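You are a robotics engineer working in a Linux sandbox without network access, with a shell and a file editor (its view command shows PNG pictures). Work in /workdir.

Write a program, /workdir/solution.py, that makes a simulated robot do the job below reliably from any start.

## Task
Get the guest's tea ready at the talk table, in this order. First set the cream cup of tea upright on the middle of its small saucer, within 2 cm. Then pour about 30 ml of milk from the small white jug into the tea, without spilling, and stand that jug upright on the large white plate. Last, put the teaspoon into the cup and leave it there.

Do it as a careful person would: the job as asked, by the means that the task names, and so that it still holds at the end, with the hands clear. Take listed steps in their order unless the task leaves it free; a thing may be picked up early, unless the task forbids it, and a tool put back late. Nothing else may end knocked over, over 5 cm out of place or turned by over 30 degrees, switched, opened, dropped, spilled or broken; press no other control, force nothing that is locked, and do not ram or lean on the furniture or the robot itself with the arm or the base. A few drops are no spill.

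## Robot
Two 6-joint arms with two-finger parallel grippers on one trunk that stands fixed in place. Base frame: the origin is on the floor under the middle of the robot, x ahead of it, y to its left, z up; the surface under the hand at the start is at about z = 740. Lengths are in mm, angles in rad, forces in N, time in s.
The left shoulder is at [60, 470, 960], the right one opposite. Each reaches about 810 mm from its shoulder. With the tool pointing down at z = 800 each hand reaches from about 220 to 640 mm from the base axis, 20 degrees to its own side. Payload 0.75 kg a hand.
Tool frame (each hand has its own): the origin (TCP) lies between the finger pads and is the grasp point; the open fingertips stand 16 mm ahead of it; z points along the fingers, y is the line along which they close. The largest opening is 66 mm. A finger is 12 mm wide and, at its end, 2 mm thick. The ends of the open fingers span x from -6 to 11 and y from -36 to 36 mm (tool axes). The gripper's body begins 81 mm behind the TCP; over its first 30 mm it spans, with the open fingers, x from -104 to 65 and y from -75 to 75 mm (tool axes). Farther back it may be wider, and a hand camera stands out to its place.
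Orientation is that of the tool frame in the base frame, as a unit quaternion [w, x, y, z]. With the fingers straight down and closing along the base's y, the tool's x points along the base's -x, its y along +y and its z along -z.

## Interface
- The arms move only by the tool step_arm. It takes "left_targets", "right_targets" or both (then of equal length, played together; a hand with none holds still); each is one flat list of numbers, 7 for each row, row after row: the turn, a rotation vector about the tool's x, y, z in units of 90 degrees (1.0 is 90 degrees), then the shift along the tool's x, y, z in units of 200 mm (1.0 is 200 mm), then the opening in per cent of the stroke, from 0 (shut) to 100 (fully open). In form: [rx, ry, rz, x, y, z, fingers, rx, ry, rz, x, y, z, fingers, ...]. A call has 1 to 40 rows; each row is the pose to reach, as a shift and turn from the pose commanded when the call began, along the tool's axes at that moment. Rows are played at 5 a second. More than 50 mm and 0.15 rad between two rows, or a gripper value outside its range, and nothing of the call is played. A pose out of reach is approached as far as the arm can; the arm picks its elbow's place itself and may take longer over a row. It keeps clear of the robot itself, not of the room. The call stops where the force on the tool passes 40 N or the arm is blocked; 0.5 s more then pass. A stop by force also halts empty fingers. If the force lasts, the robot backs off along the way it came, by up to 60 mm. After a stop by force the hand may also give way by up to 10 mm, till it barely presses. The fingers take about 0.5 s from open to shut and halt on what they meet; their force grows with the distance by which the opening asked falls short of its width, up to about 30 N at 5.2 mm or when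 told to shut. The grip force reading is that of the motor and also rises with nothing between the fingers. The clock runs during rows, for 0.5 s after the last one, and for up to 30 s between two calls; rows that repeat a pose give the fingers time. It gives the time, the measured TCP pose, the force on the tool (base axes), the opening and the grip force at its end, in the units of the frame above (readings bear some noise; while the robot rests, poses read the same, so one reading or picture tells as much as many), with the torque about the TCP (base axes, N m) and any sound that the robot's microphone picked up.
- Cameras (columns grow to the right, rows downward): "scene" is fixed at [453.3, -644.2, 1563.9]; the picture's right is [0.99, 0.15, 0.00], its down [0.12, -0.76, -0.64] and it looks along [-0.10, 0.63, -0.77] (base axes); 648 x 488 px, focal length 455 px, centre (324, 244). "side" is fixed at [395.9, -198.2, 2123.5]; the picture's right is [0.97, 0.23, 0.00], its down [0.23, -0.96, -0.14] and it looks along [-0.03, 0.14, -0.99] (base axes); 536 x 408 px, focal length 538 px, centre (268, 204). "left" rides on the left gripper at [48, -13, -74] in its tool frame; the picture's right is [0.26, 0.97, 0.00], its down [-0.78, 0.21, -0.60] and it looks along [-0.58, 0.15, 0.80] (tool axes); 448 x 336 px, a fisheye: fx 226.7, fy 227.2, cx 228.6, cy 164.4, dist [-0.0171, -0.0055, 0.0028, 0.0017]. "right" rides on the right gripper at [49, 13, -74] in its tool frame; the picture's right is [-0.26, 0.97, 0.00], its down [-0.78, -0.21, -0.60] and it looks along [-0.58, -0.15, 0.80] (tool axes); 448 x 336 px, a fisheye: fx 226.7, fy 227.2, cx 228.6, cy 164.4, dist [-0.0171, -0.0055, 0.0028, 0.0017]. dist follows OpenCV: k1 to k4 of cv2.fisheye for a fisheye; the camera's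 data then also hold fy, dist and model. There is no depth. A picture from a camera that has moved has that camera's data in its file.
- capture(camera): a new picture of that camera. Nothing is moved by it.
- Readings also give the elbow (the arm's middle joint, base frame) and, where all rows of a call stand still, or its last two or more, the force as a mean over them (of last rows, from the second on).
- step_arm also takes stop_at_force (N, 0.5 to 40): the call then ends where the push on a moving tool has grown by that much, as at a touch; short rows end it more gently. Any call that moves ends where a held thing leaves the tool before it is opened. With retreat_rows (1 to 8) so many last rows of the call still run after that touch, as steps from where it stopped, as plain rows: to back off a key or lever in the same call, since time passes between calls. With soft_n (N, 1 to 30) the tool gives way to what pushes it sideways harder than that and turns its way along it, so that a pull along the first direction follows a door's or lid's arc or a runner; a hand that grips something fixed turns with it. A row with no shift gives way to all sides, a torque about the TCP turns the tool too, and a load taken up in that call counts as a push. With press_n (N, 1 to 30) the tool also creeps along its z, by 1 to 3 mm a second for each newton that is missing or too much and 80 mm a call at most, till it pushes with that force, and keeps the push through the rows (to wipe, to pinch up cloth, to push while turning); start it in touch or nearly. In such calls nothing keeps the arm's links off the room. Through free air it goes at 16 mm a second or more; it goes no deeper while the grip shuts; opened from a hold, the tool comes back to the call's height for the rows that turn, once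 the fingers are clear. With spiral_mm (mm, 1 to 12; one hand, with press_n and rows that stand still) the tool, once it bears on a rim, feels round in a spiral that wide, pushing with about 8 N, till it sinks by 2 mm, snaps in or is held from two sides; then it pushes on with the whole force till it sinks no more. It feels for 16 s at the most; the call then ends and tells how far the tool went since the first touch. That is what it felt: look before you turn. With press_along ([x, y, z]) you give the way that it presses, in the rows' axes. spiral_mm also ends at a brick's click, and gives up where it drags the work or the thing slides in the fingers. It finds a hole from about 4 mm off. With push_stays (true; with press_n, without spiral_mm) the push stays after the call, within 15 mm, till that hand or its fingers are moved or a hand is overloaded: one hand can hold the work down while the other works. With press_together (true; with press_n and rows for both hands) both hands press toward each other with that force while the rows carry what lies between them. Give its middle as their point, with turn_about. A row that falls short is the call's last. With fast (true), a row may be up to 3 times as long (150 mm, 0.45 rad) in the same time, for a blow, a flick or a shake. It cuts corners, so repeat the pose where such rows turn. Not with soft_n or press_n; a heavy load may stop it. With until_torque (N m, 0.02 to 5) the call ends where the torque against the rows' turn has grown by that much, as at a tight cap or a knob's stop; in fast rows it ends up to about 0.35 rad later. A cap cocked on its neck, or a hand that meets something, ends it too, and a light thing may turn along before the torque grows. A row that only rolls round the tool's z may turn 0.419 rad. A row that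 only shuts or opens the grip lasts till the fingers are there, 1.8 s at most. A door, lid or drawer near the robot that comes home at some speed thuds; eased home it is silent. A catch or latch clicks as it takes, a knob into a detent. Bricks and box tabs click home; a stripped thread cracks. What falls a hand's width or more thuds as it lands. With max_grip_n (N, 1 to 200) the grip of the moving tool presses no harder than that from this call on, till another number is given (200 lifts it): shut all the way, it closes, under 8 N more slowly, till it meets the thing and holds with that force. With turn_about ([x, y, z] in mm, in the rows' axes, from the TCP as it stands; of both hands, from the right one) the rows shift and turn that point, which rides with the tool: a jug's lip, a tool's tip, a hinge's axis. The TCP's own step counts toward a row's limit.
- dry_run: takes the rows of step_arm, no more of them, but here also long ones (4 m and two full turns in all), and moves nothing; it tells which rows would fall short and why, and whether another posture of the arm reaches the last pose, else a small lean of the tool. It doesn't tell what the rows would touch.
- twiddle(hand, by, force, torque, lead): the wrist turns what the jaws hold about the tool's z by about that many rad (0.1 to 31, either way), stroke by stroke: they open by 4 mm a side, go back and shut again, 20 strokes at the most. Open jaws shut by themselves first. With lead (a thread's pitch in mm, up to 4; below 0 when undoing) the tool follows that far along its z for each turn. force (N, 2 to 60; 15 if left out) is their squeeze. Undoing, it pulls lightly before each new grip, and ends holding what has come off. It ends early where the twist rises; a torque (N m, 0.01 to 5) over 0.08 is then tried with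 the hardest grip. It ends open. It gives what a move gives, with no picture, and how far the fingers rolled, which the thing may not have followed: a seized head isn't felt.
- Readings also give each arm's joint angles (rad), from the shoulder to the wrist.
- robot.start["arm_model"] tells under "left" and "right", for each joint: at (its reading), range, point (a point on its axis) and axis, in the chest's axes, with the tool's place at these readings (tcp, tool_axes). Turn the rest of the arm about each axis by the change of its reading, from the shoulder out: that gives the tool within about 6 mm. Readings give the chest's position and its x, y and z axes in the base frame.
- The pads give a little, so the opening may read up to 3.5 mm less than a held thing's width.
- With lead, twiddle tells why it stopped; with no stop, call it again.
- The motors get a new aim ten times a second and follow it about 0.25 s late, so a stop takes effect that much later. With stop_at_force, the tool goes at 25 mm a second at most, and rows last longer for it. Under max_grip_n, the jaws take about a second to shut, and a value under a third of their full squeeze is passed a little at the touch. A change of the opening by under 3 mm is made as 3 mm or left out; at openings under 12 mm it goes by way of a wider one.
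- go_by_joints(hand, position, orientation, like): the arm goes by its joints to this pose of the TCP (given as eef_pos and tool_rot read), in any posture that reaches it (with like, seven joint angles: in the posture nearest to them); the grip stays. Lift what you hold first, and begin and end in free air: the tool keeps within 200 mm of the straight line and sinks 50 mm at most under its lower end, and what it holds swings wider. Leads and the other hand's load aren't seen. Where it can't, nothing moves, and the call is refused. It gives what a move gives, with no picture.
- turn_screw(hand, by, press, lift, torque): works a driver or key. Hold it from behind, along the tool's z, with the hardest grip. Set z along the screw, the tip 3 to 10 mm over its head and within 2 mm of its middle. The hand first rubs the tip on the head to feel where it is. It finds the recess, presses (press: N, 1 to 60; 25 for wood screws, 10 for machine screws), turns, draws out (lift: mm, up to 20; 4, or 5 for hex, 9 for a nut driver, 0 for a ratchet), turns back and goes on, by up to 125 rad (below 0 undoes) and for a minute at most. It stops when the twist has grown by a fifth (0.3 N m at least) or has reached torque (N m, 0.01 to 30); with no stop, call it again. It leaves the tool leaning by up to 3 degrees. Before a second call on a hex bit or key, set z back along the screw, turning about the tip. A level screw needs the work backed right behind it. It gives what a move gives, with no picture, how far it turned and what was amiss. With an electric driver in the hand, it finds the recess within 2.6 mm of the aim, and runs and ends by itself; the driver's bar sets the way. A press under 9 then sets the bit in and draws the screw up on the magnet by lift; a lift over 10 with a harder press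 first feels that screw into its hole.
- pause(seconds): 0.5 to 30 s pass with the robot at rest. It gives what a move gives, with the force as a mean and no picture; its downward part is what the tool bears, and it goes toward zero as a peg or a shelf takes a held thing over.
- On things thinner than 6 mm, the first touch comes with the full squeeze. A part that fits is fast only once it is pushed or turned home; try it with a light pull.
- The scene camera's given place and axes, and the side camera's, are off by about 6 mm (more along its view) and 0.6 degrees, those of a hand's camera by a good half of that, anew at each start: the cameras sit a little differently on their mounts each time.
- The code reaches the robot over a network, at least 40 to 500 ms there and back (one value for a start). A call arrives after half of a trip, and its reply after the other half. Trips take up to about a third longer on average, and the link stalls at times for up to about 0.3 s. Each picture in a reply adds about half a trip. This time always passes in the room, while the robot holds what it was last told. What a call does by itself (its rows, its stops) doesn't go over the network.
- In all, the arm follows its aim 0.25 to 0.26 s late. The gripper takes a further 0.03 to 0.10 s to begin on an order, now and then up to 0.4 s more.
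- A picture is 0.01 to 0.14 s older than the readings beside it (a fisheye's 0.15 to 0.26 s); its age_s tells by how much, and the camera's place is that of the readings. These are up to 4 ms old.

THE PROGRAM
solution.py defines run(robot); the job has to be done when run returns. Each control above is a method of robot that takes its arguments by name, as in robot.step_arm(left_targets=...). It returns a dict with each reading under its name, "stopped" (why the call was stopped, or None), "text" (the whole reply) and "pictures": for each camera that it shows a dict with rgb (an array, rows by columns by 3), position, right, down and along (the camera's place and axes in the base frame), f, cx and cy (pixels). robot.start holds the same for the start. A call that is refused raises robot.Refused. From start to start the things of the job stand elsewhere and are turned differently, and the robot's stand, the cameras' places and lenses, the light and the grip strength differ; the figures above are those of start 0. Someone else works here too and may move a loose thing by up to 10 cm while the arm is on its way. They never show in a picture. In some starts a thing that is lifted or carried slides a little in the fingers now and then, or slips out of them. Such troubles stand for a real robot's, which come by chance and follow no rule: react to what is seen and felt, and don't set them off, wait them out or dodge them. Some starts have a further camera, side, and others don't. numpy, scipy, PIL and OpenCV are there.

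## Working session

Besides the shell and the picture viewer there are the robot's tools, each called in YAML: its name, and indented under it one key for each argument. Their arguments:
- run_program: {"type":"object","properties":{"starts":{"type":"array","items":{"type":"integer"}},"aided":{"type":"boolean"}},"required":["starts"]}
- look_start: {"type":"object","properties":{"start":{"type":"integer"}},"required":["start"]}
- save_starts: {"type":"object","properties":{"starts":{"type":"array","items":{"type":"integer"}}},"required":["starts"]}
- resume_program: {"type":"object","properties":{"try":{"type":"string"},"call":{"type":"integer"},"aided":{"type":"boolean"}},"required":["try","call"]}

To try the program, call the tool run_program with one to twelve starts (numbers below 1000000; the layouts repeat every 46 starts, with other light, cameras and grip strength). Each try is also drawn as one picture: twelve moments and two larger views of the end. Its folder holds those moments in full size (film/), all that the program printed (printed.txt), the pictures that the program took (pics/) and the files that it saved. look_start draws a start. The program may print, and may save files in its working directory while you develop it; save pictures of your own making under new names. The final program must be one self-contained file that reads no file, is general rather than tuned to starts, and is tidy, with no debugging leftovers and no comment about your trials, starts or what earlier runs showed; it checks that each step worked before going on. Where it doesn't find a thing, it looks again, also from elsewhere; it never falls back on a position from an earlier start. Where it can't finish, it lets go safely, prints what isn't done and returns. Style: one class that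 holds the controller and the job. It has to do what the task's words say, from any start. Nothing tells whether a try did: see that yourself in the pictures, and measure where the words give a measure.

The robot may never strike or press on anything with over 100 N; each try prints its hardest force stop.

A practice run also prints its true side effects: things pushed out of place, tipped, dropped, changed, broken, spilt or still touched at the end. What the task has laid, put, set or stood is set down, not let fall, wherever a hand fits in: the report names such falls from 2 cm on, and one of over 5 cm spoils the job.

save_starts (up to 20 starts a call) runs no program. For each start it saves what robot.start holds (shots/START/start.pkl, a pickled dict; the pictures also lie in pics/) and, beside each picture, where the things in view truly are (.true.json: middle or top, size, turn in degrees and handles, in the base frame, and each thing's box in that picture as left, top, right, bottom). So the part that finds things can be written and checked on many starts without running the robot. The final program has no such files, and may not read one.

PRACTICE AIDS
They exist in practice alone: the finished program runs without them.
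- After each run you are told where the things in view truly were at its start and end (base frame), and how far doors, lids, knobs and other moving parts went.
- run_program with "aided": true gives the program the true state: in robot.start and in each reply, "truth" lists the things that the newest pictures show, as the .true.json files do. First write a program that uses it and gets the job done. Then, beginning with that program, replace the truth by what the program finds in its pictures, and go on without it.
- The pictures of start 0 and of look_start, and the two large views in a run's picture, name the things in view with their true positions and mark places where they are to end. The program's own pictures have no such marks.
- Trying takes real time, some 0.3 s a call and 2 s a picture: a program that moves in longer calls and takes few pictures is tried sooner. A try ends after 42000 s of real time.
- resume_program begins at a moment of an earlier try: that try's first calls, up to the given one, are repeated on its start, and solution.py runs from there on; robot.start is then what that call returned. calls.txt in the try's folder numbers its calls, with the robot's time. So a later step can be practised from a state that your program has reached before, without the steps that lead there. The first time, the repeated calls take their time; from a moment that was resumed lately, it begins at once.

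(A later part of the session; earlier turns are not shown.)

```bash
cd /workdir; wc -l src/*.py; ls runs | tail -15
```

```text
  121 src/a_geom.py
  181 src/b_vision.py
  104 src/c_shapes.py
  201 src/d_arm.py
  115 src/d_grips.py
  332 src/e_estimate.py
  128 src/e_find.py
  206 src/f_motion.py
  164 src/g_plan.py
  319 src/h_job.py
 1871 total
034_start93
034_start96
035_start100
035_start94
035_start95
035_start97
035_start98
035_start99
036_start94
037_start101
037_start102
037_start103
037_start105
037_start106
037_start107
```

```bash
cd /workdir; cat src/h_job.py
```

```text
    # ------------------------------------------------------------ taking and setting down

    def gripping(self, name):
        low, high = GRASPS[name].widths
        return low <= self.width(self.holder(name)) <= high

    def firm(self, name):
        """Whether a held vessel has neither swung nor slid far in the fingers."""
        if name not in HANDLED:
            return True
        grips = self.value[name], self.arms[self.holder(name)].taken
        now, at_first = [apply(inverse(grip), PAD)[2] for grip in grips]
        return (tilt_of(inverse(grips[1]) @ grips[0]) < SWING_HIGH
                and now < min(at_first + SLIDE_HIGH, GRASPS[name].brink))

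    def check_hold(self, name, *witnesses):
        """Look at a held thing, so that its place in the fingers is known again."""
        witnesses = witnesses if name in HANDLED else ()
        views = [self.look(camera) for camera in (self.holder(name), *witnesses)]
        if not self.gripping(name):
            raise Hitch(f"the {name} left the fingers")
        if any(view.match.get(name, 1) < FOUND for view in views[1:]):
            self.track_held(name, views)

    def pick(self, name, plan):
        hand, planned = plan.hand, self.where(name)

        def above(height):
            return lifted(self.where(name), height) @ plan.grasp

        self.park(other_than(hand))
        self.travel(hand, above(HOVER), within=6)
        for height, pace in ((APPROACH, 10), (0, 6)):
            if not self.confirm(name, hand, *self.fixed) or self.moved(name, planned) > NEAR:
                raise Hitch(f"the {name} is not where it was seen")
            if height:
                self.set_grip(hand, GRASPS[name].opening)
            self.straight(hand, above(height), pace=pace, within=1.5)
        self.look(hand)
        self.settle(hand, above(0), 2.0)
        self.set_grip(hand, 0)
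        self.arms[hand].taken = inverse(self.where(hand)) @ self.where(name)
        self.assume(name, self.arms[hand].taken, spread(1, 1), hand)
        if not self.gripping(name):
            raise Hitch(f"the fingers missed the {name}")
        self.arms[hand].load = GRASPS[name].mass
        self.straight(hand, lifted(self.where(hand), LIFT), pace=6, within=6)
        self.check_hold(name, *self.fixed)

    def move_held(self, name, place, **options):
        self.straight(self.holder(name), place @ inverse(self.value[name]), **options)

    def carry(self, name, way):
        """Follow the way leg by leg; False where the thing shifts in the fingers on the way."""
        hand, grip = self.holder(name), self.value[name]
        run = np.r_[0, np.cumsum(stride(hand, way.path) + 1e-6)]
        for leg in pairwise(np.linspace(0, run[-1], int(run[-1] / 150) + 2)):
            if leg[0] and (not self.firm(name) or norm((self.value[name] - grip)[:3, 3]) > 10):
                return False
            self.follow(hand, resampled(way.path, run, np.linspace(*leg, 16)), pace=14, within=12)
            self.check_hold(name, *self.fixed)
        return True

    def let_go(self, name, place, deviation):
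        """Open the fingers and draw them back from a thing that now rests near place."""
        hand = self.holder(name)
        self.assume(name, place, deviation)
        self.arms[hand].load = 0.0
        self.set_grip(hand, GRASPS[name].opening)
        self.withdraw(hand)

    def upright(self, name, z):
        T = self.where(name)
        return pose(rot_z(heading(T[:3, 0])), [*T[:2, 3], z])

    def set_down(self, name, place):
        """Lower a held thing till it stands; one that hangs badly is left to right itself."""
        hand = self.holder(name)
        if self.firm(name) and self.where(name)[2, 3] > place[2, 3] + 8:
            self.move_held(name, lifted(place, 8), pace=6, within=2.5)
            self.check_hold(name)
        for depth in (1.5, 4, 7):
            pinch = apply(inverse(self.value[name]), PAD)
            drop = apply(place, pinch) - apply(self.where(name), pinch) - depth * UP
            self.straight(hand, shifted(self.where(hand), drop), pace=4, within=None)
            self.check_hold(name)
            if self.where(name)[2, 3] < place[2, 3] + 2.5:
                break
        self.let_go(name, self.upright(name, place[2, 3]), spread([1, 1, 5], [4, 4, 1]))
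        self.look(hand)
        self.park(hand)

    def free_below(self, name):
        """Whether a held vessel can go straight down to the table."""
        hand = self.holder(name)
        down = solve_arm(hand, lifted(self.where(hand), [TABLE - self.where(name)[2, 3]]))
        return name in HANDLED and self.clearance(hand, down, 12, ON_TABLE.touching)[0] > 2

    def put_aside(self, name):
        """Stand a held thing on the table right below, or else on the nearest free patch."""
        here, below = self.where(name), self.upright(name, TABLE)
        if self.free_below(name):
            return self.set_down(name, below)
        far, azimuth = grid([20, 40, 65, 90, 120, 160, 210], np.arange(12) * 30 * DEG)
        around = shifted(below, far[:, None] * level(azimuth))
        for place in around[(np.clip(around[:, :2, 3], *CLEAR_AREA) == around[:, :2, 3]).all(1)]:
            steps = lifted(place, [np.clip(here[2, 3] - TABLE, 10, APPROACH), 0])
            way = self.way_to(name, here, goal_at(None, steps[None], ON_TABLE.touching))
            if way:
                self.follow(self.holder(name), way.path, pace=10, within=12)
                return self.set_down(name, place)
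        raise Hitch(f"there is no room to put the {name} down")

    def bring(self, name, goal, *later):
        """Get the thing to the goal's first step, if need be by way of stops on the table."""
        self.seek(goal.on)
        picks = 0
        for _ in range(16):
            if self.holder(name) and not self.firm(name):
                self.put_aside(name)
            if not self.holder(name):
                self.seek(goal.on)
                self.seek(name)
                plans = [self.plan(name, goal, *later), later and self.plan(name, goal)]
                self.pick(name, self.or_relay(name, goal, safest(plans, 2), picks))
                picks += 1
                continue
            self.look_around()
            aim = self.where(goal.on)[:3, 3]
            way = self.or_relay(name, goal, self.way_to(name, self.where(name), goal), picks)
            if not self.carry(name, way):
                continue
            if way.goal is not goal:
                self.set_down(name, way.steps[-1])
                continue
            self.seek(goal.on, self.holder(name))
            shift = self.where(goal.on)[:3, 3] - aim
            if norm(shift) < NEAR:
                return shifted(way.steps, shift)
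        raise Hitch(f"the {name} did not get to the {goal.on}")

    # ------------------------------------------------------------ the job

    def seated(self, name):
        off = norm((self.where(name) - self.where(SEATS[name].on))[:2, 3])
        return not self.holder(name) and off < OFF_SEAT[name]

    def seat(self, name):
        """Stand the cup on the middle of the saucer, or the jug on the plate."""
        goal = SEATS[name]
        if name not in self.value or goal.on not in self.value or not self.seated(name):
            self.set_down(name, self.bring(name, goal)[-1])
        self.seek(name)
        self.seek(goal.on)
        if not self.seated(name):
            raise Hitch(f"the {name} is off its {goal.on}")

    def tea_level(self, view, eye):
        """Height of the tea where it meets the far wall, seen from eye in the cup's frame."""
        z = np.arange((self.tea_before or TEA_LEVEL - 2) - 3.5, 62, 0.1)
        around = heading(-eye[:3, 3]) + np.linspace(-54, 54, 55) * DEG
        wall = (TEA_RADIUS * level(around) + z[:, None, None] * UP).reshape(-1, 3)
        uv = project(view.picture, eye, wall)
        to_jug = inverse(self.where("jug")) @ self.where("cup")
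        seen = (in_sight(view, uv) & through_mouth(wall, eye[:3, 3], 4.5)
                & ~behind(self.shapes["jug"], apply(to_jug, wall), apply(to_jug, eye[:3, 3]), 8))
        colours = sample(blur(view.rgb, 0.5), uv.reshape(len(z), -1, 2))
        seen = seen.reshape(len(z), -1)
        steps = np.ma.array(norm(colours[16:] - colours[:-16]), mask=~(seen[16:] & seen[:-16]))
        change = np.ma.median(steps, 1).filled(0) * (steps.count(1) > 10)
        z, peak = z[8:-8], change.argmax()
        if change[peak] < 8:
            raise Hitch("the tea's level cannot be seen")
        weight = np.maximum(change - 0.6 * change[peak], 0) * (np.abs(z - z[peak]) < 2.5)
        return weight @ z / weight.sum()

    def tilt_jug(self, steps, end, pace):
        """Tilt the jug along the pouring steps, from where it truly is."""
        hand, jug = self.holder("jug"), self.where("jug")
        share = np.clip(np.linspace(pour_tilt(jug), end, 12), 0, POUR_TILTS[-1]) / POUR_TILTS[1]
        index = np.minimum(share.astype(int), len(steps) - 2)
        poses = [nudged(steps[i], part * twist_between(steps[i], steps[i + 1]))
                 for i, part in zip(index, share - index)]
        astray = twist_between(poses[0], jug)
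        poses = [nudged(T, left * astray) for T, left in zip(poses, np.linspace(1, 0, len(poses)))]
        self.follow(hand, solve_arm(hand, poses @ inverse(self.value["jug"])), pace=pace, within=9)

    def check_jug(self):
        self.check_hold("jug")
        if not self.firm("jug"):
            raise Hitch("the jug slid in the fingers")

    def pour_watched(self, steps, watcher):
        """Pour in doses; after each, the other hand's camera reads the level of the tea at rest.

        Each dose turns the hand a little beyond the last, whatever is learnt of the grip between.
        It is cut short where the opening tells that the jug has slid.
        """
        def measure():
            view = self.look(watcher, after=1.5)
            eye = seen_from @ inverse(stated_pose(first.picture)) @ stated_pose(view.picture)
            cup = self.where(f"{watcher} camera") @ inverse(eye)
            matches.append(self.match_at(view, "cup", cup))
            if matches[-1] < max(0.6 * matches[0], 0.25):
                raise Hitch("the cup is not to be seen")
            height = self.tea_level(view, eye)
            self.tea_before = self.tea_before or height
            self.poured = (height - self.tea_before) * ML_PER_MM

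        first, matches = self.look(watcher, after=1.5), []
        seen_from = inverse(self.where("cup")) @ self.where(f"{watcher} camera")
        self.shapes["cup"] = cup_shape()
        self.deepest -= 2 * DEG
        measure()
        while self.poured < MILK - 3 and self.deepest < POUR_TILTS[-1]:
            self.deepest += np.clip((MILK - 1.5 - self.poured) / ML_PER_RAD, 0.4 * DEG, 4.5 * DEG)
            width = self.width(self.holder("jug"))
            self.tilt_jug(steps, self.deepest, 7)
            if abs(self.width(self.holder("jug")) - width) < 0.35:
                self.robot.pause(seconds=2)
            self.tilt_jug(steps, self.deepest - 7 * DEG, 7)
            believed = pour_tilt(self.where("jug"))
            self.check_jug()
            measure()
            self.deepest += pour_tilt(self.where("jug")) - believed

    def pour_milk(self):
        steps = self.bring("jug", POURING, SEATS["jug"])
        hand, watcher = self.holder("jug"), other_than(self.holder("jug"))
        self.check_jug()
        try:
            self.tilt_jug(steps, DRY_TILT, 12)
            self.check_jug()
            pour = np.nan_to_num(solve_arm(hand, steps @ inverse(self.value["jug"])))
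            if not self.go_to_any(watcher, self.tea_viewpoints(watcher, pour)):
                raise Hitch("no camera can watch the tea")
            self.pour_watched(steps, watcher)
        finally:
            if self.gripping("jug"):
                if pour_tilt(self.where("jug")) > DRY_TILT + 4 * DEG:
                    self.tilt_jug(steps, DRY_TILT, 12)
                self.park(watcher)
                self.tilt_jug(steps, 0, 14)
        self.check_hold("jug")
        if self.poured < MILK - 6:
            raise Unfinished(f"only {self.poured:.0f} ml of milk went into the tea")

    def add_spoon(self):
        steps = self.bring("spoon", DIPPING)
        hand = self.holder("spoon")
        self.move_held("spoon", steps[0], pace=7, within=3)
        self.move_held("spoon", steps[-1], pace=7, within=None)
        if not self.gripping("spoon"):
            raise Hitch("the spoon left the fingers")
        leaning = rot_z(heading(steps[-1, :3, 0])) @ rot_y(52 * DEG)
        tip = apply(steps[-1], SPOON_TIP) + 6 * level(heading(steps[-1, :3, 0])) - 3 * UP
        self.let_go("spoon", pose(leaning, tip - leaning @ SPOON_TIP), spread([20, 20, 20], 8))
        views = map(self.look, (hand, *self.fixed))
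        seen = any(view.match.get("spoon", 0) > MATCH for view in views)
        self.park(hand)
        if not seen:
            self.forget("spoon")
            raise Hitch("the spoon is not to be seen in the cup")

    def check_seats(self):
        self.look_around()
        for name, goal in SEATS.items():
            if not self.seated(name):
                raise Unfinished(f"the {name} is no longer on its {goal.on}")

    def recover(self):
        """Open a hand that has lost its thing; put down or lift clear what is still held."""
        for hand in HANDS:
            for name in self.held_by(hand):
                if not self.gripping(name):
                    askew = 3 if name in HANDLED else 0.1
                    self.let_go(name, self.upright(name, TABLE),
                                spread([askew, askew, 12], [12, 12, askew]))
                    continue
                self.check_hold(name, *self.fixed)
                if self.free_below(name):
                    self.put_aside(name)
                elif self.firm(name) and self.clearance(hand, self.joints(hand)[None])[0] < 15:
                    self.follow(hand, rising(hand, self.joints(hand), 20), pace=6, within=10)
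            if not self.held_by(hand):
                self.park(hand)

    def attempt(self, step):
        self.dead_ends = 0
        for self.setbacks in range(7):
            try:
                if self.setbacks:
                    self.recover()
                return step()
            except Hitch as hitch:
                reason = hitch
        raise Unfinished(reason)

    def let_go_safely(self):
        self.recover()
        for name in [name for hand in HANDS for name in self.held_by(hand)]:
            self.put_aside(name)

    def run(self):
        steps = {"set the cup on its saucer": lambda: self.seat("cup"),
                 "pour 30 ml of milk into the tea": self.pour_milk,
                 "stand the jug on the plate": lambda: self.seat("jug"),
                 "put the spoon into the cup": self.add_spoon,
                 "leave all in its place": self.check_seats}
        try:
            self.attempt(self.survey)
            for words, step in list(steps.items()):
                self.attempt(step)
                del steps[words]
        except Unfinished as reason:
            with suppress(Unfinished):
                self.attempt(self.let_go_safely)
            print(f"Not done, as {reason}: {'; '.join(steps)}.")
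```

```bash
cd /workdir; cat src/a_geom.py src/c_shapes.py src/d_grips.py
```

```text
"""Tea service: cup on its saucer, 30 ml of milk, jug on the plate, spoon in the cup.

Outlines of the things are matched to the edges in each picture. One filter estimates from
these matches where the things are and how far the cameras and the arms are off their readings.
Lengths are in mm and angles in rad. A pose is a 4 x 4 matrix; most helpers also take stacks.
"""
from contextlib import contextmanager, suppress
from itertools import islice, pairwise, product
from types import SimpleNamespace as Record

import cv2
import numpy as np
from scipy.interpolate import CubicSpline, PchipInterpolator
from scipy.spatial import cKDTree
from scipy.spatial.transform import Rotation

DEG = np.pi / 180
UP = np.array([0.0, 0.0, 1.0])
TABLE = 740.0


# ---------------------------------------------------------------- poses

def norm(v):
    return np.linalg.norm(v, axis=-1)


def unit(v):
    return v / (norm(v)[..., None] + 1e-12)


def rot(v):
    return cv2.Rodrigues(np.asarray(v, float))[0]


def rot_about(axis, angle):
    i, j = (axis + 1) % 3, (axis + 2) % 3
    R = np.zeros(np.shape(angle) + (3, 3))
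    R[..., axis, axis] = 1
    R[..., i, i] = R[..., j, j] = np.cos(angle)
    R[..., j, i], R[..., i, j] = np.sin(angle), -np.sin(angle)
    return R


def rot_x(angle):
    return rot_about(0, angle)


def rot_y(angle):
    return rot_about(1, angle)


def rot_z(angle):
    return rot_about(2, angle)


def rot_vector(R):
    return Rotation.from_matrix(R).as_rotvec()


def transposed(R):
    return np.swapaxes(R, -1, -2)


def pose(R=np.eye(3), p=(0, 0, 0)):
    T = np.zeros(np.broadcast_shapes(R.shape[:-2], np.shape(p)[:-1]) + (4, 4))
    T[..., :3, :3], T[..., :3, 3], T[..., 3, 3] = R, p, 1
    return T


def inverse(T):
    R = transposed(T[..., :3, :3])
    return pose(R, -(R @ T[..., :3, 3:])[..., 0])


def apply(T, points):
    points = np.asarray(points, float)
    shift = T[..., :3, 3] if points.ndim == 1 else T[..., None, :3, 3]
    return points @ transposed(T[..., :3, :3]) + shift


def shifted(T, by):
    return pose(T[..., :3, :3], T[..., :3, 3] + by)


def nudged(T, twist):
    """T turned about its own origin and shifted, both in the axes it is given in."""
    return pose(rot(twist[:3]) @ T[:3, :3], T[:3, 3] + twist[3:])


def twist_between(A, B):
    return np.r_[rot_vector(B[:3, :3] @ A[:3, :3].T), B[:3, 3] - A[:3, 3]]


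def heading(v):
    return np.arctan2(v[..., 1], v[..., 0])


def level(a):
    return np.stack([np.cos(a), np.sin(a), 0 * a], -1)


def wrap(a):
    return (a + np.pi) % (2 * np.pi) - np.pi


def tilt_of(T):
    return np.arccos(np.clip(T[..., 2, 2], -1, 1))


def pointing(azimuth, pitch):
    """Tool axes with level jaws, the fingers heading to azimuth and pitch below level."""
    return rot_z(azimuth) @ rot_y(pitch + np.pi / 2)


def grid(*axes):
    return [axis.ravel() for axis in np.meshgrid(*axes, indexing="ij")]


def eased(count):
    return (1 - np.cos(np.linspace(0, np.pi, count + 1))) / 2


# ---------------------------------------------------------------- the things
# Each stands on z = 0 about its z axis. Handles point along x; the spoon's bowl does too.

def thing(heights, radii, pieces, shows=None, knobs=(), turns=False):
    return Record(heights=heights, radii=radii, pieces=np.vstack(pieces), shows=shows,
                  knobs=np.reshape(knobs, (-1, 4)), turns=turns)


def knobs_along(centres, radius):
    return np.c_[centres, np.full(len(centres), radius)]


def through_mouth(points, eye, slack):
    """Which points inside the cup the eye sees over its rim."""
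    at_rim = points + (CUP_RIM[1] - points[:, 2:]) / (eye[2] - points[:, 2:]) * (eye - points)
    return (norm(at_rim[:, :2]) < CUP_RIM[0] - slack) & (eye[2] > CUP_RIM[1])


def cup_shape(tea_level=None):
    def shows(shape, points, normals, pieces, eye):
        foot_top = (pieces[:, 2] < 15) & (pieces[:, 9] < 0) & (normals[:, 2] > -0.1)
        return np.where(pieces[:, 9] > 0, through_mouth(points, eye, 3),
                        ~behind(shape, points, eye, -1) & ~foot_top)

    heights, radii = [0, 5, 13, 22, 36, 54, 71], [29, 33, 41.0, 42.3, 42.1, 42.7, 44.3]
    handle = loop([40.1, 52.7, 64, 67.3, 58.1, 40.2], [16.4, 23.6, 34.6, 53.2, 64.4, 61])[9:-9]
    pieces = [turned_wall(heights[2:], radii[2:], 15, 69), band(handle, 4.0),
              band(circle(*CUP_RIM), 1.6, polarity=(0, -1)),
              band(circle(31.7, 13.4), 9.1, (1,), (-1,))]
    if tea_level:
        pieces.append(band(circle(TEA_RADIUS, tea_level), 0, (1,), (1,)))
    return thing(heights, radii, pieces, shows, knobs_along(handle[::8], 6), turns=True)


def jug_shape():
    def shows(shape, points, normals, pieces, eye):
        under_spout = (pieces[:, 6] > 15) & (points[:, 2] > 76) & (points[:, 0] < -18)
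        return ~behind(shape, points, eye, -1) & ~under_spout

    heights = [0, 8, 20, 32, 44, 56, 68, 80, 90, 98]
    radii = [27.2, 30.5, 34.1, 37.0, 36.3, 33.6, 31.3, 29.0, 29.6, 30.5]
    around = np.linspace(-np.pi, np.pi, 200, endpoint=False)
    rim = circle(29.5 + 7.5 * np.exp(-np.abs(around / 0.35) ** 1.8), 99.8)
    handle = loop([33.2, 55.8, 70.3, 64.5, 48.5, 27.7], [33.4, 37.5, 62, 80.1, 87.5, 82.1])[6:-9]
    pieces = [turned_wall(heights, radii, 4, 95), band(rim, 1.2, polarity=(0, -1)),
              band(handle, 5.2)]
    knobs = np.vstack([knobs_along(handle[::6], 6), [-30, 0, 96, 8]])
    return thing(heights, radii, pieces, shows, knobs, turns=True)


def dish_shape(radius, height, lip):
    return thing([0, height + 2], [0.6 * radius, radius + lip],
                 [band(circle(radius, height, 320), lip, (1,), (-1,))])


def glass_shape():
    heights, radii = [0, 150], [33, 37.5]
    return thing(heights, radii, [turned_wall(heights, radii, 5, 145),
                                  band(circle(36.3, 149), 1.0, polarity=(1, 1))])


def spoon_shape(stem, rim):
    """The spoon lying with its handle, from end to neck, and its bowl's rim at these heights."""
    a = np.linspace(-155, 155, 70) * DEG
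    bowl = np.c_[47.1 + 21.3 * np.cos(a), 12.9 * np.sin(a) * (1 - 0.11 * np.cos(a)), rim + 0 * a]
    x, widths = np.linspace(-65, 17, 50), [3.5, 3.4, 2.35, 1.2, 0.9]
    width, z = PchipInterpolator([-66, -50, -25, 0, 18], np.c_[widths, stem])(x).T
    a = np.linspace(105, 255, 9) * DEG
    end = np.c_[4 * np.cos(a) - 64, 3.5 * np.sin(a), stem[0] + 0 * a]
    edges = bowl, np.c_[x, width, z][::-1], end, np.c_[x, -width, z]
    knobs = np.vstack([knobs_along(np.c_[x, 0 * x, z][::7], 5), [38, 0, 5, 12], [56, 0, 5, 12]])
    return thing([0, 1], [0, 0], [band(edge, 0.8, (1,), (1,)) for edge in edges],
                 knobs=knobs, turns=True)


def skin(shape):
    """Points that cover the thing's outside."""
    rings = [circle(radius, z, 14) for z, radius in zip(shape.heights, shape.radii) if radius]
    corners = np.vstack([np.eye(3), -np.eye(3)])
    return np.vstack(rings + [knob[:3] + knob[3] * corners for knob in shape.knobs])


def gap_to(shape, place, points):
    """Distance of each point from the thing, taken as solid."""
    local = apply(inverse(place), points)
    z = local[..., 2]
    side = norm(local[..., :2]) - np.interp(z, shape.heights, shape.radii)
    end = np.maximum(z - shape.heights[-1], -z)
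    gap = np.hypot(np.maximum(side, 0), np.maximum(end, 0)) + np.minimum(np.maximum(side, end), 0)
    near = gap < 90
    for *centre, radius in shape.knobs:
        gap[near] = np.minimum(gap[near], norm(local[near] - centre) - radius)
    return gap


CUP_RIM = 42.6, 72.4
TEA_RADIUS = 39.7
TEA_LEVEL = 44.0
LIP = np.array([-38.0, 0.0, 100.0])
SPOON_TIP = np.array([68.4, 0.0, 8.0])
FACE_UP = spoon_shape([2.2, 1.6, 6.3, 11.0, 13.5], 9.6)
FACE_DOWN = spoon_shape([14.3, 14.8, 11.0, 3.7, 1.4], 0.8)


# ---------------------------------------------------------------- grasps and goals
# Grasps are tool poses in a thing's frame; all are entered and left from straight above.
# A goal is a table of a carried thing's poses, options by steps, set at another thing's place.

PAD = np.array([3.0, 0.0, 17.0])
LIFT, APPROACH, HOVER = 20.0, 30.0, 65.0
DETOURS = sorted(product([LIFT, 30, 34, 40, 50, 85, 125, 170, 220],
                         [0, -40, 40, -90, 90, -150, 150]),
                 key=lambda detour: 5 * detour[0] + abs(detour[1]))
TWIST_HIGH, SWING_HIGH, SLIDE_HIGH = 0.33, 17 * DEG, 7.5
DRY_TILT = 35 * DEG
POUR_TILTS = np.arange(0, 71, 5) * DEG


def lifted(T, heights):
    return shifted(T, np.multiply.outer(heights, UP))


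def pinches(turns, tips, sags, costs, **hold):
    """Grasps with the fingertips at tips, as made and as they are once the thing hangs."""
    hanging = Rotation.from_rotvec(sags).as_matrix() @ turns
    return Record(poses=pose(turns, tips - turns @ PAD),
                  hanging=pose(hanging, tips - hanging @ PAD), costs=costs, **hold)


def wall_pinches(radius, rim, sectors, leans, **hold):
    """One finger inside the vessel and one outside; the more they lean, the less deep.

    Leans below zero are kept small, as they bring the fingers' broad edge down on the rim.
    """
    around, way, lean = grid(np.r_[sectors, -sectors] * DEG, [-np.pi / 2, np.pi / 2], leans * DEG)
    depth = np.interp(lean, [20 * DEG, 45 * DEG], [23, 14]) + np.minimum(lean, 0) / (10 * DEG)
    tips = (radius * level(around) + np.outer(rim - depth, UP)
            + level(around + way) * (depth * np.tan(lean) / 2)[:, None])
    return pinches(pointing(around + way, np.pi / 2 - lean), tips,
                   4.5 * DEG * level(around + np.pi / 2), 0.5 * (lean - 15 * DEG) ** 2,
                   widths=(2.0, 10.0), brink=rim - 9, **hold)


def stem_pinches():
    """Across the spoon's handle, with the fingertips just clear of the table."""
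    way, lean, roll = grid([0, np.pi], np.arange(-40, 41, 10) * DEG, np.array([-10, 0, 10]) * DEG)
    tips = np.c_[-28 + 0 * lean, 0 * lean, 0.8 + 5 * np.abs(np.sin(lean)) + 5 * np.abs(roll)]
    return pinches(rot_x(roll) @ pointing(way, np.pi / 2 - lean), tips, 0 * tips,
                   0.5 * lean ** 2 + 2 * np.abs(roll), widths=(1.5, 9.5), opening=24, mass=0.02)


def all_round(steps):
    return pose(rot_z(np.arange(24) * 15 * DEG))[:, None] @ steps


def goal_at(on, steps, touching=(), watched=False):
    return Record(on=on, steps=steps, touching=touching, watched=watched)


def standing_on(dish, hover, seat, for_handle=0.0):
    return goal_at(dish, all_round(lifted(pose(p=(-for_handle, 0, 0)), [hover, seat])), [dish])


def pouring():
    """The jug from upright beside the cup through POUR_TILTS, its lip coming in over the rim."""
    tilts, out, up = np.array([[0, 12, 24, 36, 48, 60, 72], [86, 62, 38, 20, 13, 12, 12],
                               [50, 52, 52, 46, 36, 24, 15]])
    lip = PchipInterpolator(tilts * DEG, np.c_[out, 0 * out, CUP_RIM[1] + up])(POUR_TILTS)
    steps = pose(rot_y(-POUR_TILTS), lip - rot_y(-POUR_TILTS) @ LIP)
    belly, share = apply(steps, [0, 0, 32]), np.clip(2 - POUR_TILTS / DRY_TILT * 2, 0, 1)
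    swung = [shifted(steps, apply(pose(rot_z(swing * share)), belly[:, None])[:, 0] - belly)
             for swing in np.array([0, -45, 45, -90, 90]) * DEG]
    return goal_at("cup", np.concatenate([all_round(steps) for steps in swung]), watched=True)


def dipping():
    """The spoon above the cup, and with its tip just off the bottom."""
    tips = np.array([[16, 0, CUP_RIM[1] + 18], [16, 0, 10]])
    steps = [all_round(pose(R, tips - R @ SPOON_TIP)) for R in rot_y(np.array([58, 66, 74]) * DEG)]
    return goal_at("cup", np.concatenate(steps), ["cup", "saucer"])


def reach_of(hand, steps, grasps, load):
    """Least joint margin along the steps, for each grasp and each option.

    There is none where a tilted thing's weight would twist it round between the pads.
    """
    def margin(tool):
        twist = load * np.abs((np.cross(steps[..., :3, 2], UP) * tool[..., :3, 1]).sum(-1)).max(-1)
        return np.where(twist < TWIST_HIGH, path_margin(solve_arm(hand, tool), load), -9)

    return np.reshape([margin(steps @ grasp) for grasp in grasps], (len(grasps), len(steps)))


def safest(options, count):
    """The least risky of so many options; the longer the search, the more risk ends it."""
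    best = None
    for tried, option in enumerate(islice(options, count)):
        if option and (not best or option.risk < best.risk):
            best = option
        if best and best.risk <= 6 * tried + 2:
            break
    return best


def pour_tilt(jug):
    return np.arctan2(jug[2, 0], jug[2, 2])


GRASPS = dict(cup=wall_pinches(41.5, CUP_RIM[1], np.r_[40:180:10], np.r_[-30:41:10, 45],
                               opening=32, mass=0.35),
              jug=wall_pinches(28.5, LIP[2], np.r_[40, 50, 60, 80, 90, 100, 105],
                               np.r_[-20:31:10, 35, 40], opening=30, mass=0.37),
              spoon=stem_pinches())
SEATS = dict(cup=standing_on("saucer", 31, 5.0, 3.0), jug=standing_on("plate", 35, 5.5))
OFF_SEAT = dict(cup=12.0, jug=30.0)
POURING, DIPPING, ON_TABLE = pouring(), dipping(), standing_on(None, LIFT, 0)
```

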